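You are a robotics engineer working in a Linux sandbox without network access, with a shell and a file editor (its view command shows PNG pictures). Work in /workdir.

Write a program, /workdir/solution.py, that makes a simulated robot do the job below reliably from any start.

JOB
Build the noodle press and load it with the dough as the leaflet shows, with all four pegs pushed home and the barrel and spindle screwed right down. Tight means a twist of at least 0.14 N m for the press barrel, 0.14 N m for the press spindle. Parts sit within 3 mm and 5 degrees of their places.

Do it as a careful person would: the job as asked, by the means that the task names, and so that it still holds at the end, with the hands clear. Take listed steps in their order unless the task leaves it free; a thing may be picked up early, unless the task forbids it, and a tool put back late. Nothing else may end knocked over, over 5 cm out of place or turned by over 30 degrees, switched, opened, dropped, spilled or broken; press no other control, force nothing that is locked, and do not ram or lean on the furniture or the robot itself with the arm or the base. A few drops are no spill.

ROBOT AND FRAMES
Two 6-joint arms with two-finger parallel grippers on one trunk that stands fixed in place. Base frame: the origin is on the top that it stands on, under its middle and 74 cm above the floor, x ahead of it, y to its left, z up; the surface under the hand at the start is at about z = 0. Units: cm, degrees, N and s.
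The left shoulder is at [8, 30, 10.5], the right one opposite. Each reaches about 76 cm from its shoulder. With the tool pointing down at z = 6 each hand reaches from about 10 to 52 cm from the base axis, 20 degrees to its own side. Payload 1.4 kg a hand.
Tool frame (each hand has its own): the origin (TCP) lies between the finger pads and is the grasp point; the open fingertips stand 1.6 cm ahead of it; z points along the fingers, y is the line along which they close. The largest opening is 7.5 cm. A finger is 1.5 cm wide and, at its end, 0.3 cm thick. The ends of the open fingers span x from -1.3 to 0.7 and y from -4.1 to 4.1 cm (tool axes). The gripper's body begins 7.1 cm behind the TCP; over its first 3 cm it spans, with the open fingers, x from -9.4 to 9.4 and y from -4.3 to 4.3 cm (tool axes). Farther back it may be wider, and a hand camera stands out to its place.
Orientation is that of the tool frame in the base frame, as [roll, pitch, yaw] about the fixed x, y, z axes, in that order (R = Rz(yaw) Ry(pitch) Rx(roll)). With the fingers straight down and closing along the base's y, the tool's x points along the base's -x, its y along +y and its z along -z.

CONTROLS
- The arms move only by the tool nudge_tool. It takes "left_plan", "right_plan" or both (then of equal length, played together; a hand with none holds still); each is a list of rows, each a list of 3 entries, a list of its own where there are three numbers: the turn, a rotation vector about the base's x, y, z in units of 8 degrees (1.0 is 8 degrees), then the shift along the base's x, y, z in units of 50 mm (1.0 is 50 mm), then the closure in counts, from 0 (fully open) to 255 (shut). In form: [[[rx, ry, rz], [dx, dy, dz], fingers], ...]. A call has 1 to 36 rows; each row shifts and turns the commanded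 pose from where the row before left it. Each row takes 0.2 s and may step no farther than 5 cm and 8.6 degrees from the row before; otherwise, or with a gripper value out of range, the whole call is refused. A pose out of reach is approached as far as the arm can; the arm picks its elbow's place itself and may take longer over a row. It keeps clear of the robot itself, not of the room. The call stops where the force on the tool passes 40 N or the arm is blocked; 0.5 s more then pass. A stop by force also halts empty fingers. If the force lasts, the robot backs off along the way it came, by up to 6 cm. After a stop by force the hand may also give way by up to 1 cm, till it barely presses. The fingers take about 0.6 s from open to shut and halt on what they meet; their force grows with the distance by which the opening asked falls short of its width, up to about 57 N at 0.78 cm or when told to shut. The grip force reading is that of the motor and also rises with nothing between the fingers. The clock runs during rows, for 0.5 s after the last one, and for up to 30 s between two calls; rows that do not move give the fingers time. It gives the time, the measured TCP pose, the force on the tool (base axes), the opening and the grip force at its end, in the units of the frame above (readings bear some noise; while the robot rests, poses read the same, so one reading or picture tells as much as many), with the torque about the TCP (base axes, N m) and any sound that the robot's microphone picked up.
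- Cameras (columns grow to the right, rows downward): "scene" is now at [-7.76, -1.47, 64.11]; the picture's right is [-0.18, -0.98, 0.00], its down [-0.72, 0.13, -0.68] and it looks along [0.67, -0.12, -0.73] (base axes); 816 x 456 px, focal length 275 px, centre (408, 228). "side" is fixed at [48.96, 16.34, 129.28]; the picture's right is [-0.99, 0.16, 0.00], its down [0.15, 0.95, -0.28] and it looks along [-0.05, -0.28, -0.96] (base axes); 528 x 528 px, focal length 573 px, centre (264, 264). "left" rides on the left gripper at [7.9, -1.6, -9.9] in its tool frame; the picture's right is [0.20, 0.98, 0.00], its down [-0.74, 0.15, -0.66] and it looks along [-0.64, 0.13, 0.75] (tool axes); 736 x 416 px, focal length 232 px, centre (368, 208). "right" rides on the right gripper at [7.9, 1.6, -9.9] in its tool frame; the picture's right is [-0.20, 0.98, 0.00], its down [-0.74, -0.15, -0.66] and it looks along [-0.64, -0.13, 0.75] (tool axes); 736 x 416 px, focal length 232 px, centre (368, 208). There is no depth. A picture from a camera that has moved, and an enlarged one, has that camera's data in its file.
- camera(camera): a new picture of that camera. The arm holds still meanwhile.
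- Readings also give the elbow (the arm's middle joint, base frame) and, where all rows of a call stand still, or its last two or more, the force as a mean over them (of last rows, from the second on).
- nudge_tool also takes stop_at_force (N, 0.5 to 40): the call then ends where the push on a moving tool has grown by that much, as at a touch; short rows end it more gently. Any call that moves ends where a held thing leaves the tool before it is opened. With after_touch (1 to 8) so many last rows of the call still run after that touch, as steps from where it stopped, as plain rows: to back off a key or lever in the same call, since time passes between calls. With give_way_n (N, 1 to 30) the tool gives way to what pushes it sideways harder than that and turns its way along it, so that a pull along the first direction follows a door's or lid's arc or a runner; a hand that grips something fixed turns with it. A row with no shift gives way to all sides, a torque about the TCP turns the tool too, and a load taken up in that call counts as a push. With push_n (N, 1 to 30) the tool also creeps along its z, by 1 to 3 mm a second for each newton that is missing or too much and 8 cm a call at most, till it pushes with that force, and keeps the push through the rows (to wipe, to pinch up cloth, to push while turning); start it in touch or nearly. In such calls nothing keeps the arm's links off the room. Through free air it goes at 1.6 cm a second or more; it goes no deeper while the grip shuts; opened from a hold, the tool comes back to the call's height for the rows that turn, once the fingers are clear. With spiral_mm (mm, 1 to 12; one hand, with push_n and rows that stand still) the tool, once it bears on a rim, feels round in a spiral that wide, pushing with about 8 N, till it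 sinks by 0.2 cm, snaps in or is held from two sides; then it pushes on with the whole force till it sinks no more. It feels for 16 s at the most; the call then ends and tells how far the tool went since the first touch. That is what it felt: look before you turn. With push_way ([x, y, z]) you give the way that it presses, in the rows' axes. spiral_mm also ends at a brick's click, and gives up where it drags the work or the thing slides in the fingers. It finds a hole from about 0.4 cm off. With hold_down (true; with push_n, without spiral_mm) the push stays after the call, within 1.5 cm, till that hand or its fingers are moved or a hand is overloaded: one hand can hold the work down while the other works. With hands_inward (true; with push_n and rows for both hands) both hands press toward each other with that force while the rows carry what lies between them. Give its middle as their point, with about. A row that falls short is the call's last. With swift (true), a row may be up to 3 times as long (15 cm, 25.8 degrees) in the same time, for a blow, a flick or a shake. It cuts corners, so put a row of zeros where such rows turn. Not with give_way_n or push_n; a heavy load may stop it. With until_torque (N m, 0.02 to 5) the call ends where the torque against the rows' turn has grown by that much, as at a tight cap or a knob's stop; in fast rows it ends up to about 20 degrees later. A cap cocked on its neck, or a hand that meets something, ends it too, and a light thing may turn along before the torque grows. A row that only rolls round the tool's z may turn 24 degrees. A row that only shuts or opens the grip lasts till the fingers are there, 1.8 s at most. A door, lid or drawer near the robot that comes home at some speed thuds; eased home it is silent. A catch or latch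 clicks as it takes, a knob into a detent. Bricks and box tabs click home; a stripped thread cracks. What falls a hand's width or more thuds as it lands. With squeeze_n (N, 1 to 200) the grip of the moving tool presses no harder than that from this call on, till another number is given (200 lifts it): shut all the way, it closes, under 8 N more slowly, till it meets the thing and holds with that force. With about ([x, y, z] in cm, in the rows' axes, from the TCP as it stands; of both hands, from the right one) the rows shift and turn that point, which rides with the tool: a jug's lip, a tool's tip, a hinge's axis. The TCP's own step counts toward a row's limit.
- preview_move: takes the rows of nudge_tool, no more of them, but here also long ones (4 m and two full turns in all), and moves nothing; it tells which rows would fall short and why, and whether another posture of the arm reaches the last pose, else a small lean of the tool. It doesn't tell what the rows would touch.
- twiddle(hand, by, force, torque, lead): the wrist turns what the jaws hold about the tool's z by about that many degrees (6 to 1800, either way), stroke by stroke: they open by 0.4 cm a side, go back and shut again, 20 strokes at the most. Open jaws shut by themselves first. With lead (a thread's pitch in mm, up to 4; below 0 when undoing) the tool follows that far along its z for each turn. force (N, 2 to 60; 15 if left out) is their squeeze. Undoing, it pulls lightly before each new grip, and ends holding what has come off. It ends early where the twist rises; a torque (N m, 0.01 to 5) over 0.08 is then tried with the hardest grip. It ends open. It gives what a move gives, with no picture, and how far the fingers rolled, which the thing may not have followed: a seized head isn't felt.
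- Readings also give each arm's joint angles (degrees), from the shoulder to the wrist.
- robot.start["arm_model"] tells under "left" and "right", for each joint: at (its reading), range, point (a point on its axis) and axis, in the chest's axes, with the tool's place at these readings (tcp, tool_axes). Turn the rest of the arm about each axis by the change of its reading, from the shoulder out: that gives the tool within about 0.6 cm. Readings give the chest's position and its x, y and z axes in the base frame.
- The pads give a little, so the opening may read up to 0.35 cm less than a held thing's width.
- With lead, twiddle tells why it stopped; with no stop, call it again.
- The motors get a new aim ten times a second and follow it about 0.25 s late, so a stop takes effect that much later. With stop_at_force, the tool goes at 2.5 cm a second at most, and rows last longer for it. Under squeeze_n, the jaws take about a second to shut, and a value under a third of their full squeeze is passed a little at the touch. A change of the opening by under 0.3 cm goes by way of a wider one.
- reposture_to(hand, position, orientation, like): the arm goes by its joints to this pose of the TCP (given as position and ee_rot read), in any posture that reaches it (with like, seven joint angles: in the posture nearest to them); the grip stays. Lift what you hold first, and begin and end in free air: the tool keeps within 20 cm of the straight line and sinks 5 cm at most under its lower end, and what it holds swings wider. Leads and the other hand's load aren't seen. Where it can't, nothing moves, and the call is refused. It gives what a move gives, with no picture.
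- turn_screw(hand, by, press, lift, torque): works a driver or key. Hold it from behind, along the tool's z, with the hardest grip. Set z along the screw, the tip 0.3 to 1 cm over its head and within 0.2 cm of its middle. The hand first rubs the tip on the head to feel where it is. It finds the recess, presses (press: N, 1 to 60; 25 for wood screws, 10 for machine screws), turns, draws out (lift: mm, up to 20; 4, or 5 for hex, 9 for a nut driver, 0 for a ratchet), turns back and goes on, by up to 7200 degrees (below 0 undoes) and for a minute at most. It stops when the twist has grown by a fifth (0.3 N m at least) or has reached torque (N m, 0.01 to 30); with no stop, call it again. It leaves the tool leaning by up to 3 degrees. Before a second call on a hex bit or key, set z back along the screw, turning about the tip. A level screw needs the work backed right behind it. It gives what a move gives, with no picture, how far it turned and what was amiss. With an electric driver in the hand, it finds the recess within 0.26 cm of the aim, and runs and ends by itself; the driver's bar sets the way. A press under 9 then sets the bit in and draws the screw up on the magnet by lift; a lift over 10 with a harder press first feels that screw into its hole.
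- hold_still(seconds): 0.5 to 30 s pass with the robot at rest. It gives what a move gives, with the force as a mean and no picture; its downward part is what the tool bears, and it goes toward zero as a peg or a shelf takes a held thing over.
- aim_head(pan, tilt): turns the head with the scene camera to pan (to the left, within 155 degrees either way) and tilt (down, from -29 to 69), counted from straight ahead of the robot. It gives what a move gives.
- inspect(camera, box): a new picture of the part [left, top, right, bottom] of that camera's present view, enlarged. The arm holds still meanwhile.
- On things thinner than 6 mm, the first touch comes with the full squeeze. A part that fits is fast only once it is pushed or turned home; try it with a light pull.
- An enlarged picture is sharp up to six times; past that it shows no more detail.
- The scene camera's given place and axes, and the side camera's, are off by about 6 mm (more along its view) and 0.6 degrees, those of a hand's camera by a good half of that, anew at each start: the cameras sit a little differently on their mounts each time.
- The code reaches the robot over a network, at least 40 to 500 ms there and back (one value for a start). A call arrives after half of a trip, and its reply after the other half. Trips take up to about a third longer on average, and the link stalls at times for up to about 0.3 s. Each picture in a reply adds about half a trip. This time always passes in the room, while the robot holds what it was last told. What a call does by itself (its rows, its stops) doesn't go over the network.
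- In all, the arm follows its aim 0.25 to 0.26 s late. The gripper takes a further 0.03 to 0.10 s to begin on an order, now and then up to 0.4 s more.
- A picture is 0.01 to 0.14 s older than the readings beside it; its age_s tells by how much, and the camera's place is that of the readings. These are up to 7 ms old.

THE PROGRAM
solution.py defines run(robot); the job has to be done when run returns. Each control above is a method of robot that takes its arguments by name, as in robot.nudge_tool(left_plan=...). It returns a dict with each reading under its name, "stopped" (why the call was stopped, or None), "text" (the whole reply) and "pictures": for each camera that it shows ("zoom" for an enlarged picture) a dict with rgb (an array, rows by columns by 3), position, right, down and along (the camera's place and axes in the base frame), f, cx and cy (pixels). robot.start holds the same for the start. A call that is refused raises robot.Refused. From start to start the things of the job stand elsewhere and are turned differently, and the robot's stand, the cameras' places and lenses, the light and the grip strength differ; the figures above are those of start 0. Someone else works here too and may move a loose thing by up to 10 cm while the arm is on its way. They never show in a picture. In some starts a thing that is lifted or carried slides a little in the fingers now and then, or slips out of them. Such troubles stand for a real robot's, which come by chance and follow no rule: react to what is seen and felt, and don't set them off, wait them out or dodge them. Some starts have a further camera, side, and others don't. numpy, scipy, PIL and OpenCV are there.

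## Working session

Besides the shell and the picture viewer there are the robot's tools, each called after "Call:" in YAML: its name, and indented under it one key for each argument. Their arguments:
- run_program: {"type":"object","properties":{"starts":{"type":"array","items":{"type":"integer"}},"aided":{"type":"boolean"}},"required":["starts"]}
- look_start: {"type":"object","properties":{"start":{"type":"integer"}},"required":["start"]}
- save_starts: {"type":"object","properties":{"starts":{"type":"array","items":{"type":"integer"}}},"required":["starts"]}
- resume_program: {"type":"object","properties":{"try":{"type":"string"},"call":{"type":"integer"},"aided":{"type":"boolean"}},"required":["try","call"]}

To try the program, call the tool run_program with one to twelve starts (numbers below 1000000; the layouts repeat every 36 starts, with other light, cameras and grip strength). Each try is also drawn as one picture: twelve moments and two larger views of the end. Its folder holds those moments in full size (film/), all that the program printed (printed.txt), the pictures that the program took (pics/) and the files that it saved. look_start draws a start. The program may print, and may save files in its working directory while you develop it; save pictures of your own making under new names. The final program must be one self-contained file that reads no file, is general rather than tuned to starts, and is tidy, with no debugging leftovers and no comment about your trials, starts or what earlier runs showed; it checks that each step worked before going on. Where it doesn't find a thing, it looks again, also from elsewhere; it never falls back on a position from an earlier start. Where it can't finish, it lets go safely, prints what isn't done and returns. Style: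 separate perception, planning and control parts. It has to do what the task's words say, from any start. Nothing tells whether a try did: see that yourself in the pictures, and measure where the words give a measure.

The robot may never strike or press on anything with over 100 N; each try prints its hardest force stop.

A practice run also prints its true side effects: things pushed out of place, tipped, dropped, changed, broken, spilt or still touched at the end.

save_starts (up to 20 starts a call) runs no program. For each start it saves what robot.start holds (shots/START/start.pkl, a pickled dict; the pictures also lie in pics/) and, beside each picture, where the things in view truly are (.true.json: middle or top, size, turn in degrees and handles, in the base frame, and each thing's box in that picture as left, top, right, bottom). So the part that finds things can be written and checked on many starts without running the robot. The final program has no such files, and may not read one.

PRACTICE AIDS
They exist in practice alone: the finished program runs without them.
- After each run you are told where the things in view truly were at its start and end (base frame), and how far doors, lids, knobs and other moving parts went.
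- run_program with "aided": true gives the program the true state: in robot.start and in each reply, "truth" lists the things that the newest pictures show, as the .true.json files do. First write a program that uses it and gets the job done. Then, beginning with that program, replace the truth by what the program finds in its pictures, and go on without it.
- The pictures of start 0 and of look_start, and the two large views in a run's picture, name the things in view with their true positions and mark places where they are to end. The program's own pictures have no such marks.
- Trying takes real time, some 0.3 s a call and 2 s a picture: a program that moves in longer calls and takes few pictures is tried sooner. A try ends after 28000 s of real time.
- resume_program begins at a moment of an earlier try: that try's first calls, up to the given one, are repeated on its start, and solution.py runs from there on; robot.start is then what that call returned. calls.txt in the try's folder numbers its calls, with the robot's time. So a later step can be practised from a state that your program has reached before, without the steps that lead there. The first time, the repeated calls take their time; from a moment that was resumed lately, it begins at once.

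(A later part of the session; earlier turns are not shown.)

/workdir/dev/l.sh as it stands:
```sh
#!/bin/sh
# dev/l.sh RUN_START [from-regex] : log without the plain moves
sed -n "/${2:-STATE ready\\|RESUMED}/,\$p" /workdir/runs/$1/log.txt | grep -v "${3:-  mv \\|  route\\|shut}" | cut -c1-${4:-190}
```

```bash
cd /workdir; cat src/52_holds.py src/54_planner.py
```

```text
# ======================================================================
# Planning: how to hold a part, and where to put it
# ======================================================================

# A hold: the tool's pose on the part, the part's pose, and where the empty hand comes from or leaves to.
Hold = namedtuple('Hold', 'cost grip tool part back')
FINGER_GAP = 0.9
BACK_OFF = 4.5
HOVER = 2.2         # the base is carried so high
STANDOFF = 1.2      # a part waits so far from the press before it goes in


def opening_for(width, gap=FINGER_GAP):
    return np.minimum(width + 2 * gap, OPEN)


def best_holds(room, grips, poses, way, shunned, gap=FINGER_GAP, extra=0.0):
    """For each grip the best hold on a part at one of poses, from which it can be shifted along way.

    Holds near the shunned poses of the tool, at which something has gone wrong, cost more."""
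    tools = poses @ np.array([grip.pose for grip in grips])[:, None]
    poses = np.broadcast_to(poses, tools.shape)
    widths = np.array([grip.width for grip in grips])[:, None] + np.zeros(tools.shape[:2])

    def add(cost, moved_tools, opening, share):
        alive = np.isfinite(cost)
        cost = cost.copy()
        if alive.any():
            cost[alive] += share * room.cost(moved_tools[alive], opening[alive])
        return cost

    cost = add(np.zeros(widths.shape) + extra, tools, opening_for(widths, gap), 1.0)
    for T in shunned:
        cost += 2.5 * ((np.linalg.norm(tools[..., :3, 3] - T[:3, 3], axis=-1) < 7)
                       & (np.sum(tools[..., :3, :3] * T[:3, :3], (-1, -2)) > 1 + 2 * np.cos(14 * RAD)))
    for offset in way:
        cost = add(cost, shift(offset) @ tools, widths, 0.7 / len(way))
    backward = -tools[..., :3, 2]
    options = []
    level_way = unit(backward * [1, 1, 0] + 0.1 * UP)
    for direction, lean, price in ((backward, 0, 0.0), (UP + 0 * backward, 0, 0.1), (level_way, 10, 0.2)):
        option = np.where(np.sum(direction * backward, -1) < 0.55, np.inf, cost + price)
        back, half_way = (shift(share * BACK_OFF * direction) @ tools @ rot_y(-share * lean) for share in (1, 0.5))
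        for stop in (back, half_way):
            option = add(option, stop, opening_for(widths, gap), 0.25)
        options.append((option, back))
    costs, backs = (np.array(values) for values in zip(*options))
    holds = []
    for g, grip in enumerate(grips):
        option, p = np.unravel_index(costs[:, g].argmin(), costs[:, g].shape)
        holds.append(Hold(costs[option, g, p], grip, tools[g, p], poses[g, p], backs[option, g, p]))
    return holds


def lift_for(kind):
    return {POST: 3.5, BASE: HOVER}.get(kind, 2.5)


ASKEW = np.array(list(itertools.product((0, -15, 15, -28, 28), (0, -10, 10))))      # degrees of turn and of lean


def askew_poses(grip):
    """Poses beside a peg's own from which the shutting fingers turn it into this grip."""
    pad, across = apply(grip.pose, (0.1, 0, 0.9)), np.cross(grip.pose[:3, 1], UP)
    rise = np.abs(np.sin(ASKEW[:, 1] * RAD)) * (grip.width / 2 + 1.2)
    return shift(np.outer(rise, UP)) @ turned_about(pad, UP, ASKEW[:, 0]) @ turned_about(pad, across, ASKEW[:, 1])


def holds_on_table(model, bodies, kind, T, grips, shunned=(), askew=False):
    """The holds for picking a part up at T, or for putting it down there."""
    floor = apply(T, kind.shape.vertices())[:, 2].min()
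    room = Room(model, bodies, [(kind.shape, T)], floor)
    poses = np.array([askew_poses(grip) for grip in grips]) if askew else kind.turns
    extra = np.abs(ASKEW) @ (0.03, 0.12) if askew else 0.0
    return best_holds(room, grips, T @ poses, [lift_for(kind) * UP], shunned, extra=extra)


def holds_at_seat(model, bodies, press, seat, grips, shunned=()):
    """The holds for bringing a part to its seat."""
    entry = press[:3, :3] @ seat.entry
    T = shift(seat.drop * entry) @ press @ seat.pose
    span = seat.travel + STANDOFF - seat.drop
    way = np.outer(np.linspace(0, span, int(span / 4) + 2)[1:], entry)
    room = Room(model, bodies, [(seat.kind.shape, T)])
    return best_holds(room, grips, T @ seat.kind.turns, way, shunned, 0.5)


# A move: an arm takes a part by a hold; put is where it sets it down for a new grip, if it has to.
Move = namedtuple('Move', 'cost arm part take put')
# A turning: each stroke begins with the grip at this heading on the press and turns clockwise by span.
Turning = namedtuple('Turning', 'cost arm grip heading span')


def total(hold):
    return hold.cost + hold.grip.cost


def gap_to_base(poses, points):
    """About the least level gap between points and a base, for many poses or many sets of points."""
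    local = np.abs(apply(inverse(poses), points))
    return np.maximum(local[..., 0] - 11.5, local[..., 1] - 5.5).min(-1)


def feasible(holds, count):
    return sorted((hold for hold in holds if np.isfinite(hold.cost)), key=total)[:count]


def least_cost(holds_by_arm):
    return min((total(hold) for holds in holds_by_arm.values() for hold in holds), default=np.inf)


class Planner:
    """Chooses the press's site, and the arm and the grip for each part."""
    PARK = np.r_[-30, FOLDED]
    REGRIP = 3.5      # what it costs to put a part down and take it anew

    def __init__(self, world, arms):
        self.world, self.arms = world, arms
        self.site = None
        self.reserved = None      # poses of the base that no part may be set down near
        self.shunned = []         # poses of a tool at which something has gone wrong in this step

    def bodies(self, arm, without=()):
        """What is in an arm's way while the other one is parked."""
        other, = (one for one in self.arms if one is not arm)
        return self.world.bodies(without) + [(arm_shape(other.model, self.PARK), ORIGIN)]

    def on_table(self, arm, part, T, grips, askew=False):
        return holds_on_table(arm.model, self.bodies(arm, [part]), part.kind, T, grips, self.shunned, askew)

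    def takes(self, part):
        """For each arm the handiest holds on a part that is to be set down elsewhere."""
        grips, askew = part.kind.grips + part.kind.spare, part.kind is PEG and part.upright()
        return {arm: feasible(self.on_table(arm, part, part.T, grips, askew), 6) for arm in self.arms}

    def at_seat(self, arm, seat, grips):
        return holds_at_seat(arm.model, self.bodies(arm), self.world.one(BASE).T, seat, grips, self.shunned)

    def choose_site(self):
        """A place for the base between the trays, at which the arms can do every step."""
        base, trays = self.world.one(BASE), self.world.trays()
        sites = np.array([shift(x, y, 0) @ rot_z(90 + 0.7 * azimuth((x - 6, y)) + turn)
                          for x in np.arange(29, 42, 1.5) for y in np.arange(-16, 24, 1.0)
                          for turn in (-30, -20, -10, 0, 10, 20, 30)])
        skins = apply(sites, BASE.skin)
        x, y = sites[:, 0, 3], sites[:, 1, 3]
        turn = np.arctan2(sites[:, 1, 0], sites[:, 0, 0]) / RAD - 90 - 0.7 * np.arctan2(y, x - 6) / RAD
        gap = Obstacles([(tray.shape, tray.T) for tray in trays]).gap(skins)
        cost = ((x - 34) / 3.5) ** 2 + (y / 9) ** 2 + (turn / 12) ** 2 + 0.5 * (3 - gap) ** 2
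        cost[(gap < 0.8) | (self.world.floor_at(skins).max(1) > 0)] = np.inf
        for part in self.world.things:
            if part.kind in KIT and part is not base:
                cost += 1.5 * self.crowds_site(sites, part)
        best = np.inf, None
        for _ in range(14):
            k = cost.argmin()
            if np.isinf(cost[k]) or cost[k] > best[0] - 6:
                break
            work = self.work_at(sites[k])
            best = min(best, (0.5 * cost[k] + work, sites[k]), key=lambda pair: pair[0])
            cost[(np.hypot(x - x[k], y - y[k]) < 2.5) & (abs(turn - turn[k]) < 5)] = np.inf
        if best[1] is None:
            raise Stuck('there is no place on the table at which the arms can build the press')
        self.site = best[1]

    @staticmethod
    def crowds_site(sites, part):
        """Whether a part is in the way of a press at each of these sites."""
        return gap_to_base(sites, apply(part.T, part.kind.skin)) < (1.5 if part.kind is POST else 3.0)

    def in_the_way(self, way):
        """The parts that the base would come too near on a way, or at its end."""
        found = []
        for part in self.world.things:
            if part.kind in KIT and part.kind is not BASE:
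                gaps = gap_to_base(way, apply(part.T, part.kind.skin))
                if gaps.min() < min(1.5, gaps[0] - 0.2) or self.crowds_site(way[-1], part):
                    found.append(part)
        return found

    def way_for_base(self):
        """Level poses that lead the base to the site, past as few parts as may be."""
        base = self.world.one(BASE)
        start = shift(*base.T[:2, 3], 0) @ rot_z(yaw_of(base.T))
        fixed = Obstacles(self.world.bodies([thing for thing in self.world.things if thing.kind in KIT]))
        turn = wrap(yaw_of(self.site) - yaw_of(start), 180)
        middle = (start[:3, 3] + self.site[:3, 3]) / 2
        best = np.inf, None
        for turn, aside, share in itertools.product((turn, turn - np.copysign(180, turn)), grid((-8, -8), (8, 8), 4),
                                                    (0.5, 0, 1)):
            via = shift(middle + aside) @ rot_z(yaw_of(start) + share * turn)
            goal = shift(self.site[:3, 3]) @ rot_z(yaw_of(start) + turn)
            way = np.r_[start[None], straight(start, via, 2), straight(via, goal, 2)]
            cost = 0.1 * length(aside) + 0.02 * abs(turn) + 0.3 * abs(share - 0.5)
            if abs(turn) < 115 and cost < best[0]:
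                gaps = fixed.gap(apply(shift(HOVER * UP) @ way, BASE.skin))
                cost += 30 * (gaps.min() < min(0.7, gaps[0] - 0.2))
                cost += sum(30 if part.kind is POST else 2 for part in self.in_the_way(way))
                best = min(best, (cost, way), key=lambda pair: pair[0])
        self.reserved = best[1]
        return best[1]

    def move_along(self, way):
        """The move that brings the base farthest along a way; it is put down on the last of the poses given."""
        base = self.world.one(BASE)
        flat = self.world.floor_at(apply(way, BASE.skin)).max(1) == 0
        best = Move(np.inf, None, base, None, None)
        for arm in self.arms:
            room = Room(arm.model, self.bodies(arm, [base]))
            for take in feasible(self.on_table(arm, base, base.T, BASE.grips), 120):
                tools = way @ inverse(base.T) @ take.tool
                costs = np.maximum(room.reach_cost(tools)[1], room.reach_cost(shift(HOVER * UP) @ tools)[1])
                ends = np.flatnonzero(np.isfinite(np.cumsum(costs)) & flat)
                if len(ends) and ends[-1] > 0:
                    end = ends[-1] + 1
                    cost = total(take) + costs[:end].max() + (end < len(way)) * (4 + 6 * (1 - end / len(way)))
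                    if cost < best.cost:
                        cost += room.cost(shift(0.5 * HOVER * UP) @ tools[:end], OPEN).max()
                        best = min(best, Move(cost, arm, base, take, way[:end]), key=lambda move: move.cost)
        if np.isinf(best.cost):
            raise Stuck('no arm can bring the base between the arms')
        return best

    def work_at(self, site):
        """How awkward all steps together are with the base at a site, even if it turns a little there."""
        world = World()
        world.things = self.world.trays() + [Thing(BASE, site)]
        trial, work = Planner(world, self.arms), 0.0
        for seat in LEAFLET_ORDER:
            for turn in (-5, 2, 0) if seat.kind is BEAM else (0,):
                world.one(BASE).T = site @ rot_z(turn)
                work += min(total(hold) for arm in self.arms for hold in trial.at_seat(arm, seat, seat.kind.grips))
            world.set_seat(seat, seat.pose)
            try:
                work += total(trial.pinch_for(seat)[1]) if seat.kind is PEG else 0
                work += trial.turning_for(seat).cost - 2 if seat.kind in TURNING_GRIPS else 0
            except Stuck:
                return np.inf
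            if np.isinf(work):
                break
        return work

    def spots(self, part, away_from_site=1.5):
        """Poses at which a part could stand free, and how tight it is there."""
        kind = part.kind
        places = grid((6, -56), (62, 56), 3.5)
        yaws = np.arange(0, kind.period or 1, 20)
        poses = (shift(places)[:, None] @ rot_z(yaws)).reshape(-1, 4, 4)
        floors = self.world.floor_at(apply(poses, kind.skin))
        poses[:, 2, 3] = floors.max(1)
        skins = apply(poses, kind.skin)
        gap = Obstacles(self.world.bodies([part])).gap(skins)
        from_site = gap_to_base(self.site, skins)
        from_way = np.min([gap_to_base(T, skins) for T in self.reserved], 0)
        free = (np.ptp(floors, axis=1) == 0) & (gap > 1.0) & (from_site > away_from_site) & (from_way > 2.2)
        return poses[free], (0.4 * (3 - gap) + 2 * np.exp(-from_site / 6))[free]

    def reach_costs(self, arm, kind, poses, holds):
        """For each hold's grip and each pose, a first guess at the cost from the arm's reach alone."""
        turns = kind.turns[::2] if len(kind.turns) > 2 else kind.turns
        room = Room(arm.model, [])
        return np.array([total(hold) + room.reach_cost(poses[:, None] @ turns @ hold.grip.pose)[1].min(1)
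                         for hold in holds]).reshape(len(holds), len(poses))

    def regrip(self, part, takes, gives, away_from_site=1.5):
        """The best move that takes a part by one of takes, and sets it down for one of gives."""
        poses, cost = self.spots(part, away_from_site)
        cost = cost + 0.01 * np.linalg.norm(poses[:, :3, 3] - part.T[:3, 3], axis=1)
        guess = cost.copy()
        for holds in (takes, gives):
            guess += np.concatenate([self.reach_costs(arm, part.kind, poses, holds[arm]) for arm in holds]
                                    + [np.full((1, len(poses)), np.inf)]).min(0)
        best = Move(np.inf, None, part, None, None)
        for tried in range(70):
            k = guess.argmin()
            if np.isinf(guess[k]) or (tried > 12 and guess[k] > best.cost - 1.0):
                break
            guess += 0.25 * (np.linalg.norm(poses[:, :3, 3] - poses[k, :3, 3], axis=1) < 6)
            guess[k] = np.inf
            put, again = (min(((total(a) + b.cost, arm, a, b) for arm in holds if holds[arm] for a, b in
                               zip(holds[arm], self.on_table(arm, part, poses[k], [h.grip for h in holds[arm]]))),
                              key=lambda option: option[0]) for holds in (takes, gives))
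            if put[0] + again[0] + cost[k] < best.cost:
                best = Move(put[0] + again[0] + cost[k], put[1], part, put[2], poses[k])
        return best

    def spot_for(self, arm):
        """A place near by at which an arm can set down the part that it holds."""
        part = arm.held
        poses, cost = self.spots(part, -20 if part.kind is BASE else 1.5)
        cost = cost + 0.05 * np.linalg.norm(poses[:, :3, 3] - arm.tool[:3, 3], axis=1)
        cost += self.reach_costs(arm, part.kind, poses, [Hold(0, arm.grip, None, None, None)])[0]
        for k in np.argsort(cost)[:80]:
            if np.isfinite(self.on_table(arm, part, poses[k], [arm.grip])[0].cost):
                return poses[k]
        raise Stuck('there is no place to set the %s down' % part.kind.name)

    def next_move(self, parts, gives):
        """The first move toward having one of parts in a hand by one of the grips of gives."""
        best = min((Move(total(take) + give.cost, arm, part, take, None) for part in parts for arm in gives
                    for take, give in zip(self.on_table(arm, part, part.T, part.kind.grips), gives[arm])),
                   key=lambda move: move.cost)
        ends = {arm: feasible(gives[arm], 4) for arm in gives}
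        if best.cost > least_cost(ends) + self.REGRIP:
            takes = {part: self.takes(part) for part in parts}
            for part in sorted(parts, key=lambda part: least_cost(takes[part]))[:2]:
                move = self.regrip(part, takes[part], ends)
                best = min(best, move._replace(cost=move.cost + self.REGRIP - 1.5), key=lambda move: move.cost)
        if np.isinf(best.cost):
            raise Stuck('no arm can take the %s and bring it to its place' % parts[0].kind.name)
        return best

    def move_to_seat(self, seat):
        parts = self.world.all(seat.kind)
        if not parts:
            raise Stuck('the %s is not found' % seat.name)
        return self.next_move(parts, {arm: self.at_seat(arm, seat, seat.kind.grips) for arm in self.arms})

    def pinch_for(self, seat):
        """The arm and the hold for pushing a peg home."""
        T = self.world.one(BASE).T @ seat.pose
        options = [(arm, hold) for arm in self.arms
                   for hold in best_holds(Room(arm.model, self.bodies(arm)), PINCHES, T[None], [], self.shunned)]
        arm, hold = min(options, key=lambda option: total(option[1]))
        if np.isinf(hold.cost):
            raise Stuck('no arm can push the %s home' % seat.name)
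        return arm, hold

    def turning_for(self, seat):
        """The best way to screw a part down, stroke by stroke."""
        kind, step = seat.kind, 5.0
        places = self.world.one(BASE).T @ shift(np.outer((0, seat.drop), UP)) @ seat.pose
        headings = np.arange(0, 360, step)
        options = []
        for arm in self.arms:
            room = Room(arm.model, self.bodies(arm, [seat]), [(kind.shape, places[1])])
            for grip in TURNING_GRIPS[kind]:
                tools = places[:, None] @ rot_z(headings) @ grip.pose
                costs = room.cost(tools.reshape(-1, 4, 4), opening_for(grip.width, 0.6)).reshape(2, -1).max(0)
                for span in (105, 95, 90) if kind is SPINDLE else (70, 60, 45):
                    worst = np.max([np.roll(costs, k) for k in range(int(span / step) + 1)], 0)
                    k = worst.argmin()
                    options.append(Turning(worst[k] + grip.cost + 120 / span, arm, grip, headings[k], span))
        best = min(options, key=lambda option: option.cost)
        if np.isinf(best.cost):
            raise Stuck('no arm can screw the %s down' % seat.name)
        return best

    def move_off_site(self, part):
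        """A move that sets a part down away from the site, handy for its own step."""
        seat = next(seat for seat in LEAFLET_ORDER if seat.kind is part.kind)
        gives = {arm: feasible(holds_at_seat(arm.model, [], self.site, seat, part.kind.grips), 6) for arm in self.arms}
        move = self.regrip(part, self.takes(part), gives, 4.5)
        if np.isinf(move.cost):
            raise Stuck('the %s cannot be moved out of the way' % part.kind.name)
        return move

    def lookouts(self, arm):
        """Postures all round the arm's foot, high over the table, from which to search it."""
        places = [(arm.linkage.foot * [1, 1, 0] + radius * rot_z(bearing)[:3, 0] + 16 * UP, bearing)
                  for radius in (21, 30, 40) for bearing in np.arange(-100, 101, 20)]
        tools = [hand_at(place, bearing + turn, 10) for place, bearing in places for turn in (0, -70, 70)]
        return self.roomy(arm, np.array(tools))

    def roomy(self, arm, tools):
        """The postures for those poses of the tool that are far from all things, the easiest first."""
        room = Room(arm.model, self.bodies(arm))
        q, cost = room.reach_cost(tools)
        q, cost = q[np.isfinite(cost)], (cost + 0.03 * np.arange(len(cost)))[np.isfinite(cost)]
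        if not len(q):
            return q
        roomy = np.all(room.leeway(q, OPEN, None) > [2.9, 8], 1)
        return q[roomy][np.argsort(cost[roomy])]

    def viewpoints(self, arm, target, variant):
        """Postures high over the table from which the hand camera sees a point, the roomiest first."""
        foot = arm.linkage.foot
        tilt, swing, roll, aside = ((8, 0, 0, 0), (22, 14, 30, 25), (15, -14, -30, -25), (30, 0, 0, 40))[variant]
        tools = []
        for radius, extra in itertools.product((22, 27, 33), (0, -12, 12, -30, 30)):
            place = foot + radius * rot_z(azimuth(target - foot) + aside + extra)[:3, 0]
            place[2] = 14 + tilt / 5
            tools.append(hand_at(place, azimuth(target - place), tilt) @ rot_x(swing) @ rot_z(roll))
        return self.roomy(arm, np.array(tools))
```

```bash
cd /workdir; cat src/60_arm.py src/32_finder.py
```

```text
# ======================================================================
# Control: one arm
# ======================================================================

class Mishap(Exception):
    """Something went otherwise than planned; a new look and another try may mend it."""

    def __init__(self, text, suspect=None):
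        super().__init__(text)
        self.suspect = suspect      # a thing that isn't where it was thought to be


class Arm:
    """Moves an arm to true poses, making up for the lag of its joints."""
    ROW = np.array([3.8, 6.5, 12.0])      # cm, degrees of the tool and degrees of a joint in a row at full pace
    GIVE = np.array([0.72, 0.72, 0.72, 5.7, 5.7, 5.7])      # degrees that a joint gives for each N m

    def __init__(self, robot, side):
        self.robot, self.side, self.model = robot, side, ArmModel(side)
        self.linkage = self.model.linkage
        self.q = None
        self.read(robot.start)
        self.command = self.linkage.tool(self.q)
        self.aim = self.q                   # the posture last asked for
        self.sense = np.zeros(6)            # the way that each joint last turned
        self.friction = np.array([0.22, 0.3, 0.25, 0.4, 0.27, 0.27])
        self.trim = np.zeros(6)
        self.fingers = 0
        self.held = None                    # a thing whose pose is given in the tool's frame
        self.grip = None
        self.fingers_seen = False

    def read(self, reply):
        roll, pitch, yaw = reply[self.side + '_ee_rot']
        q = self.linkage.solve(shift(reply[self.side + '_position']) @ rot_z(yaw) @ rot_y(pitch) @ rot_x(roll))
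        if not np.isfinite(q).all():
            q = np.delete(reply[self.side + '_joint angles'], 2)
        if self.q is not None:
            self.model.travel(self.q, q)
        self.q, self.opening = q, reply[self.side + '_opening']
        self.torque = np.array(reply[self.side + '_wrist_torque'])

    @property
    def tool(self):
        return self.model.tool(self.q)

    def carry(self, thing):
        self.held = thing
        self.model.load = thing.kind.weight if thing else 0.0

    def load_points(self):
        return apply(self.held.T, self.held.kind.skin) if self.held else None

    def droop(self, q):
        return self.GIVE * (self.linkage.gravity(q, self.model.load) - self.linkage.gravity(q, 0.0))

    def send(self, commands, **options):
        """Plays commanded poses, one to a row. A few rows that the robot cuts short are passed over."""
        patience = 4
        while len(commands):
            commands = self.within_rows(commands)
            some = commands[:36]
            steps = step_between(np.r_[self.command[None], some[:-1]], some)
            rows = [[(step[:3] / (8 * RAD)).tolist(), (step[3:] / 5).tolist(), self.fingers] for step in steps]
            try:
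                reply = self.robot.nudge_tool(**{self.side + '_plan': rows}, **options)
            except self.robot.Refused as refusal:
                reply = dict(self.robot.hold_still(seconds=0.5), stopped=str(refusal))
            self.read(reply)
            stopped, short = reply['stopped'], re.search(r'out of reach.*?row (\d+)', reply['text'])
            self.command = self.linkage.tool(self.q - self.droop(self.q)) if stopped or short else some[-1]
            commands = commands[int(short[1]) + 1 if short else 36:]
            patience -= bool(short)
            if short and not (patience and len(commands)):
                stopped = 'the arm fell short of a pose'
            if self.held and (self.opening < self.grip.width - self.held.kind.give - 1.0 or 'left the tool' in (stopped or '')):
                self.carry(None)
                stopped = stopped or 'the part has left the fingers'
            if stopped:
                self.aim, self.trim, self.sense = self.q, np.zeros(6), np.zeros(6)
                self.command = self.linkage.tool(self.q - self.droop(self.q))
                raise Mishap(stopped)

    def timed(self, postures, pace):
        """Postures for rows along a chain of postures, starting and ending gently."""
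        fine = np.concatenate([np.linspace(a, b, int(np.abs(b - a).max() / 2) + 1, endpoint=False)
                               for a, b in zip(postures, postures[1:])] + [postures[-1:]])
        tools = self.linkage.tool(fine)
        steps = step_between(tools[:-1], tools[1:])
        sizes = np.c_[np.linalg.norm(steps[:, 3:], axis=1), np.linalg.norm(steps[:, :3], axis=1) / RAD,
                      np.abs(np.diff(fine, axis=0)).max(1)]
        clock = np.r_[0, np.cumsum((sizes / self.ROW).max(1) / pace + 1e-9)]
        for count in itertools.count(1):
            speeds = np.minimum(1, np.minimum(np.arange(1, count + 1), np.arange(count, 0, -1)) / 3.5)
            if speeds.sum() >= clock[-1]:
                times = np.cumsum(speeds) * clock[-1] / speeds.sum()
                return np.stack([np.interp(times, clock, column) for column in fine.T], 1)

    def follow(self, postures, pace=1.0, free=True, **options):
        """Goes through postures. free says that the move ends touching nothing, so that its lag tells something."""
        start = self.aim
        rows = self.timed(np.r_[start[None], postures], pace)
        lags, anchor = [], start
        for q in rows:
            turned = np.abs(q - anchor) > 0.07
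            self.sense = np.where(turned, np.sign(q - anchor), self.sense)
            anchor = np.where(turned, q, anchor)
            lags.append(self.friction * self.sense + self.trim * np.exp(-(length(q - start) / 25) ** 2))
        self.trim = lags[-1] - self.friction * self.sense
        self.aim = rows[-1]
        commands = self.linkage.tool(rows + lags - self.droop(rows))
        self.send(np.r_[commands, commands[-1:]], **options)
        if free:
            miss, far = self.aim - self.q, np.abs(self.aim - start) > 2
            lesson = np.clip(0.2 * miss * self.sense, -0.06, 0.06) * far
            self.friction = np.clip(self.friction + lesson, 0.08, 0.9)
            unexplained = miss - np.clip(0.5 * miss, -0.2, 0.2)
            self.trim = np.clip(self.trim + unexplained - lesson * self.sense, -3, 3)

    def within_rows(self, commands):
        """The commands, with poses put between those that lie too far apart for one row."""
        chain = np.r_[self.command[None], commands]
        steps = step_between(chain[:-1], chain[1:])
        counts = np.maximum(np.linalg.norm(steps[:, 3:], axis=1) / 4.9, np.linalg.norm(steps[:, :3], axis=1) / RAD / 8.4)
        return np.concatenate([moved(T, np.outer(np.arange(1, n + 1) / n, step))
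                               for T, step, n in zip(chain, steps, counts.astype(int) + 1)])

    def trace(self, poses, pace=0.4, free=True, **options):
        """Moves the tool through true poses."""
        postures = self.model.solve(poses)
        if np.any(self.linkage.margin(postures) < -3):
            raise Mishap('a pose is out of reach')
        self.follow(postures, pace, free, **options)

    def slide(self, T, pace=0.4, free=True, **options):
        """Moves the tool straight to a true pose."""
        self.trace(straight(self.model.tool(self.aim), T), pace, free, **options)

    def shake_loose(self):
        """Rocks the joints less and less, which leaves them in the middle of their friction's play."""
        swing = np.outer((1, -0.8, 0.6, -0.45, 0.3, -0.15, 0, 0), (2 * self.friction + 0.2) * (1, 1, -1, 1, 1, 1))
        self.sense = np.zeros(6)
        self.send(self.linkage.tool(self.aim + self.trim - self.droop(self.aim) + swing))
        self.trim = np.clip(self.trim + 0.8 * (self.aim - self.q), -3, 3)

    def settle(self, T, tolerance=0.1, tries=3):
        """Slides to a pose in free air, and corrects what the joints' friction leaves over."""
        self.slide(T)
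        for _ in range(tries):
            if self.off(T) < tolerance:
                break
            self.shake_loose()

    def off(self, T):
        """How far the fingers, and what they hold, are from where they would be with the tool at T."""
        points = np.array([(0, -3, 1), (0, 3, 1)])
        if self.held:
            points = np.r_[points, apply(self.held.T, self.held.shape.vertices())]
        return np.linalg.norm(apply(self.tool, points) - apply(T, points), axis=1).max()

    def set_opening(self, opening):
        """The fingers take this opening during the next move."""
        self.fingers = int(round(255 * (1 - min(opening, OPEN) / OPEN)))

    def open(self, opening):
        self.set_opening(opening)
        self.send(np.array([self.command] * 2))

    def shut(self, squeeze, down_to=0.0):
        self.set_opening(down_to)
        for _ in range(4):
            before = self.opening
            self.send(np.array([self.command] * 3), squeeze_n=squeeze)
            if squeeze > 8 or abs(self.opening - before) < 0.05:
                break


# ======================================================================
# Perception: finding things
# ======================================================================

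# Mean and spread of log(red / green), log(green / blue) and log(green), against the grey of the table.
COLOURS = {'red wood': ((0.42, 0.33, -0.75), (0.075, 0.12, 0.65)),
           'pale wood': ((0.27, 0.50, -0.2), (0.055, 0.085, 0.6)),
           'tray wood': ((0.16, 0.29, -0.1), (0.04, 0.06, 0.5)),
           'dark wood': ((0.18, 0.09, -1.0), (0.07, 0.09, 0.4)),
           'brass': ((0.33, 1.25, -0.4), (0.16, 0.36, 0.9)),
           'white': ((0.02, 0.05, 0.5), (0.05, 0.09, 0.35)),
           'steel': ((0.0, -0.01, -0.3), (0.04, 0.05, 0.8))}
TABLE = np.array([(-6, -74), (68, 68)])


def grid(low, high, step):
    xs, ys = (np.arange(a, b + step / 2, step) for a, b in zip(low, high))
    return np.stack(np.meshgrid(xs, ys, [0.0]), -1).reshape(-1, 3)


class Colours:
    """How well each pixel of a view matches each material, from 0 to 1."""

    def __init__(self, view):
        self.view = view
        self.logs = np.log(cv2.GaussianBlur(view.rgb, (0, 0), 0.8).astype(np.float32) + 4)
        table = grid((5, -55), (66, 55), 1.0)
        table = table[view.inside(view.project(table)) & (view.local(table)[:, 2] > 3)]
        table = table[~view.covered(table)]
        values = sample(self.logs, view.project(table)[None])[0] if len(table) > 200 else self.logs[::8, ::8]
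        values = values.reshape(-1, 3)
        for tolerance in (0.3, 0.1):
            self.grey = np.median(values, 0) if tolerance < 0.2 else np.zeros(3)
            tint = np.ptp(values - self.grey, axis=1)
            values = values[tint <= max(tolerance, np.percentile(tint, 5))]
        self.grey = np.median(values, 0)

    def match(self, colour, points):
        """The match at the pixels of points, given as an array of shape (rows, columns, 3)."""
        pixels = self.view.project(points)
        cells = np.clip(np.round(pixels), 0, self.view.size - 1).astype(int)
        red, green, blue = np.moveaxis(self.logs[cells[..., 1], cells[..., 0]] - self.grey, -1, 0)
        mean, width = COLOURS[colour]
        off = sum(((value - m) / w) ** 2 for value, m, w in zip((red - green, green - blue, green), mean, width))
        return np.where(self.view.inside(pixels, 0), 1 / (1 + (off / 5) ** 3), 0.0)


def resting_spread(world, thing, move, turn):
    """How far a thing's pose may be off: it lies flat, unless it lies across a tray's rim."""
    corners = apply(thing.T, thing.shape.vertices())
    floors = world.floor_at(corners[corners[:, 2] < corners[:, 2].min() + 1.2])
    leans = thing.kind in KIT and (np.ptp(floors) > 0 or 4 < tilt_of(thing.T) < 170)
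    tilt, rise = (5.0, 0.35) if leans else (0.15, 0.04)
    if thing.kind.period == 0 and abs(thing.T[2, 2]) > 0.9:
        turn = 0.01
    return spread((tilt, tilt, turn), (move, move, rise))


class Finder:
    """Finds things in a view by their colours and edges."""

    def __init__(self, view, world):
        self.view, self.world, self.colours = view, world, Colours(view)

    def guesses(self, kind, rest, area):
        """The few poses in an area at which a thing that rests so looks most likely."""
        view, size = self.view, np.ptp(apply(rest, kind.shape.vertices()), axis=0)
        step = float(np.clip(size[:2].min() / 8, 0.4, 0.7)) if kind in KIT else 1.0
        spots = grid(*area, step)
        spots[:, 2] = self.world.floor_at(spots) * (kind in KIT)
        middles = spots + UP * size[2] / 2
        around = grid((-1, -1), (1, 1), 1) * size[:2].min() * 0.3
        likely = (self.colours.match(kind.colour, middles[:, None] + around).mean(1) > 0.15)
        spots = spots[likely & (view.local(middles)[:, 2] > 4)]
        spots = spots[~view.covered(spots + UP * size[2] / 2)]
        if kind.period == 0 and abs(rest[2, 2]) > 0.9:
            sight_lines = spots - view.eye
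            poses = shift(spots) @ rot_z(np.arctan2(sight_lines[:, 1], sight_lines[:, 0]) / RAD) @ rest
        else:
            pace = min(15.0, 1.5 * step / (size[:2].max() / 2) / RAD)
            yaws = np.arange(0, kind.period if rest is ORIGIN else 360, pace) if kind in KIT else np.arange(-130, -50, pace)
            poses = (shift(spots)[:, None] @ rot_z(yaws) @ rest).reshape(-1, 4, 4)
        colour = np.concatenate([self.colours.match(kind.colour, apply(some, kind.core)).mean(1)
                                 for some in np.array_split(poses, len(poses) // 5000 + 1)])
        chosen = np.argsort(-colour)[:12000]
        chosen = chosen[colour[chosen] > 0.3]
        poses, score = poses[chosen], np.sqrt(colour[chosen])
        eyes = (inverse(poses) @ np.r_[view.eye, 1])[:, :3]
        _, groups = np.unique(np.round(unit(eyes) * 4) @ [1, 10, 100], return_inverse=True)
        for group in np.unique(groups):
            members = np.flatnonzero(groups == group)
            points, tangents, weights = kind.shape.visible_edges(eyes[members].mean(0), 90)
            pixels = view.project(apply(poses[members], points))
            ahead = view.project(apply(poses[members], points + 0.1 * tangents))
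            edges = view.edge_map(0.75 * step * view.pixels_per_cm(poses[members[0], :3, 3]))
            score[members] *= edges.at(pixels, ahead - pixels) @ weights / weights.sum()
        picks = []
        if kind is POST and rest is ORIGIN:
            picks = [tray.T @ shift(x, 11, 0.6) for tray in self.world.all(FRAME_TRAY) for x in (-4.5, 4.5)]
        while len(picks) < 2 + 2 * KIT.get(kind, 1) and len(score) and score.max() > 0.04:
            picks.append(poses[score.argmax()])
            near = np.linalg.norm(poses[:, :3, 3] - picks[-1][:3, 3], axis=1) < 3 * step
            score[near & (np.sum(poses[:, :3, :3] * picks[-1][:3, :3], (1, 2)) > 2)] = 0
        return picks

    def rate(self, thing, others):
        """Lays a thing on the view's edges, and tells how well the view bears it out, from 0 to 1."""
        sight = Sight(self.view, thing.shape, thing, [(other.shape, other) for other in others])
        doubt = resting_spread(self.world, thing, 0.5, min(25, 150 / thing.kind.bulk))
        quality = locate([sight], thing, doubt, doubt, (0.35, 0.15))
        if thing.kind is SPINDLE:
            quality = find_bar([sight], thing)
        return quality * self.looks_like(thing, sight)

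    def looks_like(self, thing, sight):
        """Near 1 if enough of the thing is in sight and has its colour."""
        core = apply(thing.T, thing.kind.core)
        seen = self.view.inside(self.view.project(core)) & ~sight.hidden(core)
        if seen.mean() < 0.3:
            return 0.0
        colour = self.colours.match(thing.kind.colour, core[seen]).mean()
        return float(min(1.0, 0.15 + 1.2 * colour) * min(1.0, 0.55 + 0.6 * seen.mean()))

    def shows(self, points, without=None):
        """Which points the view shows, for all that is known to stand in the way."""
        others = [(thing.shape, thing) for thing in self.world.things if thing is not without]
        hidden = Sight(self.view, None, None, others).hidden(points)
        return self.view.inside(self.view.project(points)) & (self.view.local(points)[:, 2] > 3) & ~hidden

    def review(self):
        """Forgets the parts that the view should show and doesn't, and follows those that have shifted."""
        for part in self.world.all(*KIT):
            if self.shows(apply(part.T, part.kind.core), part).mean() > 0.6:
                seen = copy.copy(part)
                if self.rate(seen, [thing for thing in self.world.things if thing is not part]) < 0.42:
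                    self.world.things.remove(part)
                elif length(seen.centre - part.centre) > 0.5:
                    part.T = seen.T

    def find_trays(self):
        """Finds both trays, and from them how high and how level the camera truly is."""
        trays = [Thing(kind, T) for kind, ys in ((FRAME_TRAY, (5, 66)), (FITTINGS_TRAY, (-60, -5)))
                 for T in self.guesses(kind, ORIGIN, np.c_[(24, 50), ys])[:1]]
        for tray in trays:
            tray.cov = resting_spread(self.world, tray, 3, 8)
        self.view.camera.cov = spread(0.7, 0.7)
        qualities = fit([Sight(self.view, tray.shape, tray) for tray in trays], (1.2, 0.8, 0.5, 0.3, 0.15))
        self.view.camera.cov = None
        self.world.things += [Thing(tray.kind, tray.T) for tray, quality in zip(trays, qualities) if quality > 0.4]

    def find(self, wanted, area=TABLE):
        """Adds to the world what it finds of the wanted kinds, up to so many of each."""
        wanted, added = dict(wanted), []
        for lying, good in ((False, 0.54), (True, 0.6)):
            found = []
            for kind in (kind for kind, count in wanted.items() if count > 0):
                for rest in kind.rests[1:] if lying else kind.rests[:1]:
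                    found += [self.world.new_thing(kind, T) for T in self.guesses(kind, rest, area)]
            rated = [(self.rate(thing, self.world.things), thing) for thing in found]
            for score, thing in sorted(rated, key=lambda pair: -pair[0] - 0.004 * pair[1].kind.bulk):
                if score > good - 0.1 and wanted[thing.kind] > 0 and not self.clashes(thing):
                    if self.rate(thing, self.world.things) > good and not self.clashes(thing):
                        self.world.things.append(thing)
                        added.append(thing)
                        wanted[thing.kind] -= 1
        return added

    def clashes(self, thing):
        """Whether a thing would be off the table, inside another, or only another's picture."""
        core, eye = apply(thing.T, thing.kind.core), self.view.eye
        for shape, T in self.world.bodies():
            if np.mean(Obstacles([(shape, T)]).gap(core[:, None]) < -0.1) > (0.3 if shape is LEAFLET else 0.15):
                return True
        behind = eye + 2 * (core - eye)
        for other in self.world.things:
            if other.kind.colour == thing.kind.colour or (thing.kind is DIE and other.kind in (BED, BEAM, BASE)):
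                back = inverse(other.T)
                if other.shape.hides(apply(back, eye), apply(back, behind)).mean() > 0.6:
                    return True
        return False
```

```bash
cd /workdir; for s in 3 12; do echo == $s; cat runs/036_start$s/printed.txt | tail; tail -4 runs/036_start$s/log.txt | cut -c1-200; done; echo; for s in 0 1 2 7 8 10; do echo == $s; grep -c . runs/036_start$s/log.txt; grep "MISHAP\|STOPPED" runs/036_start$s/log.txt | cut -c1-200 | head -12; tail -1 runs/036_start$s/log.txt | cut -c1-200;  done; free -g; nproc
```

```text
== 3
#23 t42   LOOK k0023 left True q mera=0.83 tool [0.13 0.16 -0.01 | 0.4 -0.1 0.1]   cpu 0.2
#24 t46    mv l free (28.96 41.92 33.73 y-154.6 t132.1) miss [-0.18 0.09 -0.18 | -0.3 0.5 0.3] F [0.3, -0.7, -0.4] M [0.02, -0.04, 0.01] op 7.50 
#25 t50    mv r free (26.68 -22.59 16.54 y-160.3 t172.3) miss [-0.01 -0.00 0.03 | 0.1 0.4 0.1] F [0.2, -0.4, 0.3] M [-0.03, 0.0, -0.02] op 7.50 
#26 t50   fingers right True [-0.50 -0.26 0.38 | 0.1 0.2 0.0]
== 12
#4 t10    mv r free (29.33 -29.89 28.24 y-179.1 t146.4) miss [0.17 -0.05 0.13 | -0.4 -0.4 0.2] F [0.3, 0.4, 0.9] M [0.0, 0.03, -0.06] op 7.51 
#5 t12    mv r free (31.64 -29.88 34.66 y-179.3 t129.7) miss [-0.15 -0.06 0.17 | -0.3 -0.2 -0.1] F [-0.3, 0.4, 0.0] M [0.0, -0.03, -0.01] op 7.51 
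#6 t15    mv r free (28.15 -43.07 34.76 y149.7 t129.2) miss [-0.13 0.03 0.33 | -0.8 -0.5 -0.2] F [0.3, 1.7, 0.4] M [-0.03, -0.01, -0.01] op 7.51 
#17 t16   FOUND 15 cpu 9.0

== 0
905
#177 t413 MISHAP Mishap the second post does not go in insert < fit_part < insist
#266 t600 STOPPED stopped in row 9 (left hand): the held thing left the tool; the commanded pose is now the measured one
#266 t600 MISHAP Mishap stopped in row 9 (left hand): the held thing left the tool; the commanded pose is now the measured one send < follow < go < travel < insert < fit_part < insist
#308 t677 MISHAP Mishap the peg is not where it was approach < pick < make < take_for < fit_part < insist
#361 t777 MISHAP Mishap the first lower peg and its place are not both in sight line_up < insert < fit_part < insist
#618 t1328 STOPPED stopped in row 3 (left hand): the torque grew by the amount asked; the commanded pose is now the measured one
#625 t1340 STOPPED stopped in row 3 (left hand): the torque grew by the amount asked; the commanded pose is now the measured one
#634 t1361 STOPPED stopped in row 3 (left hand): the torque grew by the amount asked; the commanded pose is now the measured one
#641 t1372 STOPPED stopped in row 3 (left hand): the torque grew by the amount asked; the commanded pose is now the measured one
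#656 t1411 STOPPED stopped in row 11 (left hand): the torque grew by the amount asked; the commanded pose is now the measured one
#661 t1421 STOPPED stopped in row 3 (left hand): the torque grew by the amount asked; the commanded pose is now the measured one
#668 t1433 STOPPED stopped in row 5 (left hand): the torque grew by the amount asked; the commanded pose is now the measured one

== 1
947
#96 t319 MISHAP Mishap the post is not as it was approach < pick < make < take_for < fit_part < insist
#134 t399 MISHAP Mishap the post is not as it was approach < pick < make < take_for < fit_part < insist
#158 t445 MISHAP Mishap the second post and its place are not both in sight line_up < insert < fit_part < insist
#350 t892 MISHAP Mishap the second lower peg and its place are not both in sight line_up < insert < fit_part < insist
#555 t1414 STOPPED stopped in row 10 (left hand): the torque grew by the amount asked; the commanded pose is now the measured one
#563 t1433 STOPPED stopped in row 3 (left hand): the torque grew by the amount asked; the commanded pose is now the measured one
#568 t1445 STOPPED stopped in row 3 (left hand): the torque grew by the amount asked; the commanded pose is now the measured one
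#577 t1466 STOPPED stopped in row 3 (left hand): the torque grew by the amount asked; the commanded pose is now the measured one
#583 t1479 STOPPED stopped in row 3 (left hand): the torque grew by the amount asked; the commanded pose is now the measured one
#591 t1498 STOPPED stopped in row 3 (left hand): the torque grew by the amount asked; the commanded pose is now the measured one
#598 t1511 STOPPED stopped in row 3 (left hand): the torque grew by the amount asked; the commanded pose is now the measured one
#617 t1555 STOPPED stopped in row 3 (right hand): the held thing left the tool; the commanded pose is now the measured one
#1018 t2592 DONE
== 2
318
#269 t652 MISHAP Mishap the second lower peg is not home push_home < insist
#289 t684 MISHAP Mishap the second lower peg is not home push_home < insist
#301 t699 MISHAP Mishap the second lower peg is not in sight push_home < insist
#313 t715 MISHAP Mishap the second lower peg is not in sight push_home < insist

== 7
116
#69 t184 MISHAP Mishap the post is not as it was approach < pick < make < take_for < fit_part < insist
#83 t200 MISHAP Mishap the post is not as it was approach < pick < make < take_for < fit_part < insist
#107 t233 MISHAP Mishap the fingers shut to 0.0 cm on the post pick < make < take_for < fit_part < insist
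#129 t266 MISHAP Mishap the first post and its place are not both in sight line_up < insert < fit_part < insist

== 8
895
#40 t118 MISHAP Mishap the plunger is not where it was approach < pick < make < place_base < insist
#88 t219 MISHAP Mishap the post is not as it was approach < pick < make < take_for < fit_part < insist
#141 t307 MISHAP Mishap the second post and its place are not both in sight line_up < insert < fit_part < insist
#174 t360 MISHAP Mishap the second post and its place are not both in sight line_up < insert < fit_part < insist
#213 t440 MISHAP Mishap the post is not as it was approach < pick < make < take_for < fit_part < insist
#510 t1067 STOPPED stopped in row 5 (left hand): the torque grew by the amount asked; the commanded pose is now the measured one
#515 t1077 STOPPED stopped in row 3 (left hand): the torque grew by the amount asked; the commanded pose is now the measured one
#520 t1087 STOPPED stopped in row 3 (left hand): the torque grew by the amount asked; the commanded pose is now the measured one
#527 t1097 STOPPED stopped in row 3 (left hand): the torque grew by the amount asked; the commanded pose is now the measured one
#547 t1137 MISHAP Mishap the dough and its place are not both in sight line_up < insert < fit_part < insist
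#573 t1177 MISHAP Mishap the dough is not where it was approach < pick < make < take_for < fit_part < insist
#598 t1223 MISHAP Mishap the dough and its place are not both in sight line_up < insert < fit_part < insist
#967 t2002 DONE
== 10
159
#95 t245 MISHAP Mishap the fingers shut to 0.0 cm on the post pick < make < take_for < fit_part < insist
#106 t260 MISHAP Mishap the post is not as it was approach < pick < make < take_for < fit_part < insist
#156 t347 MISHAP Mishap the second post cannot be fitted as it is held insert < fit_part < insist
#157 t351 MISHAP Stuck there is no place to set the post down spot_for < take_stock < insist
#158 t353 MISHAP Stuck there is no place to set the post down spot_for < take_stock < insist
#159 t354 MISHAP Stuck there is no place to set the post down spot_for < take_stock < insist

               total        used        free      shared  buff/cache   available
Mem:               3           0           3           0           0           3
Swap:              0           0           0
2
```

```bash
cd /workdir; dmesg 2>/dev/null | tail -5; cat /sys/fs/cgroup/memory.events /sys/fs/cgroup/memory.max /sys/fs/cgroup/memory.peak 2>/dev/null; cat dev/off.py; tail -5 runs/036_start7/calls.txt; tail -3 runs/036_start7/printed.txt; dev/l.sh 036_start7 | tail -40
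```

```text
# offline: job=offline('runs/012_start4','ready')
import os,pickle,sys,time,glob
os.makedirs('/tmp/off',exist_ok=True); os.chdir('/tmp/off')
exec(''.join(open(f).read() for f in sorted(glob.glob('/workdir/src/*.py')))+open('/workdir/dev/harness.py').read())
_LOG=sys.stdout
class _R:
    start=pickle.load(open('/workdir/shots/0/start.pkl','rb')); Refused=Exception
def offline(run,name):
    job=Job(Rob(_R())); load(job,'/workdir/%s/st_%s.pkl'%(run,name)); job.planner.reserved=job.planner.site[None] if job.planner.site is not None else None; return job
125 257.6 s nudge_tool
126 259.9 s nudge_tool
127 266.0 s nudge_tool
128 266.3 s camera
129 266.8 s inspect
    raise Stuck(str(trouble))
<run_path>.Stuck: the first post and its place are not both in sight

#36 t92 STATE ready real 642
#36 t92  PLAN left plunger (46.05 16.40 -0.02 y16.7 t0.1) cost 0.8 grip 2 tool tilt 32 head -43 put (55.00 24.50 0.00 y0.0 t0.0) cpu 1.2
#40 t120   LOOK k0040 left True q mera=0.81 sure=0.85 tool [0.10 0.00 0.04 | 0.4 -0.0 0.2] plunger[0.07 0.05 0.01 | 0.1 -0.0 -0.0]  cpu 0.2
#46 t134   LOOK k0046 left True q held=0.83 mera=0.50 tool [0.01 -0.07 -0.10 | -0.1 0.0 -0.0]  held [-0.04 -0.01 0.02 | -0.1 -0.1 0.1] cpu 0.1
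#51 t144  PLAN base left cost 0.23 5 of 5 tilt 10 (34.52 15.47 0.00 y89.4 t0.0) (36.50 14.00 0.00 y107.3 t0.0) cpu 0.4
#53 t148   LOOK k0053 left True q mera=0.83 sure=0.86 tool [-0.05 0.13 -0.00 | -0.0 0.1 0.1] base[-0.01 0.07 0.04 | -0.1 0.1 -0.0]  cpu 0.2
#65 t175   LOOK k0065 left True q mera=0.81 sure=0.85 tool [-0.06 -0.18 -0.03 | -0.1 -0.0 -0.2] base[-0.03 -0.23 0.03 | -0.1 0.0 0.3]  cpu 0.1
#67 t179 STATE base real 732
#67 t179  PLAN left post (49.27 62.83 0.56 y-84.1 t0.2) cost 0.6 grip 2 tool tilt 65 head 6 put None cpu 0.0
#69 t184   LOOK k0069 left True q mera=0.81 sure=0.77 tool [0.13 -0.07 0.07 | -0.0 0.1 0.0] post[-2.10 -0.32 0.02 | -0.1 0.0 2.7]  cpu 0.1
#69 t184 MISHAP Mishap the post is not as it was approach < pick < make < take_for < fit_part < insist
#81 t191   REVIEW missing [] cpu 0.4
#81 t191   FOUND [] cpu 0.0
#81 t191  PLAN left post (50.16 53.98 0.50 y95.3 t0.3) cost 0.8 grip 2 tool tilt 65 head 5 put None cpu 0.0
#83 t200   LOOK k0083 left True q mera=0.64 sure=0.80 tool [-0.03 -0.06 0.10 | -0.1 0.2 -0.1] post[-1.70 -0.39 -0.01 | -0.1 0.0 2.2]  cpu 0.1
#83 t200 MISHAP Mishap the post is not as it was approach < pick < make < take_for < fit_part < insist
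#95 t207   REVIEW missing [] cpu 0.4
#95 t207   FOUND [] cpu 0.0
#95 t207  PLAN left post (47.17 62.51 0.58 y-81.4 t0.3) cost 2.8 grip 2 tool tilt 65 head 9 put None cpu 0.0
#97 t216   LOOK k0097 left True q mera=0.80 sure=0.77 tool [0.00 -0.04 0.02 | -0.1 0.1 0.0] post[-1.18 -0.37 0.00 | -0.1 0.0 1.6]  cpu 0.1
#99 t219   LOOK k0099 left True q mera=0.78 sure=0.76 tool [0.01 0.00 0.01 | 0.0 0.0 -0.0] post[-1.05 -0.41 0.02 | -0.1 0.0 1.6]  cpu 0.1
#101 t221   LOOK k0101 left True q mera=0.78 sure=0.75 tool [-0.01 0.00 0.00 | -0.0 0.0 -0.0] post[-0.98 -0.44 -0.00 | -0.1 0.1 1.8]  cpu 0.1
#119 t239   REVIEW missing [] cpu 0.4
#119 t239   FOUND [] cpu 0.0
#119 t239  PLAN left post (50.10 53.93 0.50 y95.4 t0.4) cost 2.9 grip 6 tool tilt 75 head 6 put None cpu 0.0
#121 t248   LOOK k0121 left True q mera=0.60 sure=0.84 tool [-0.12 0.20 0.17 | -0.4 -0.0 0.0] post[-0.14 0.12 0.02 | 0.2 -0.0 2.3]  cpu 0.2
#129 t266   LOOK k0129 left False q held=0.87 HEAD [0.82, 0.0] tool [0.00 0.00 0.00 | 0.0 0.0 0.0]  held [-0.02 -0.05 0.10 | 0.3 -0.1 -0.1] cpu 0.1
#129 t266 MISHAP Mishap the first post and its place are not both in sight line_up < insert < fit_part < insist
#129 t266 Traceback (most recent call last):
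  File "solution.py", line 2988, in run
    job.insist(job.fit_part,seat)
    ~~~~~~~~~~^^^^^^^^^^^^^^^^^^^
  File "solution.py", line 2858, in insist
    raise Stuck(str(trouble))
<run_path>.Stuck: the first post and its place are not both in sight
```

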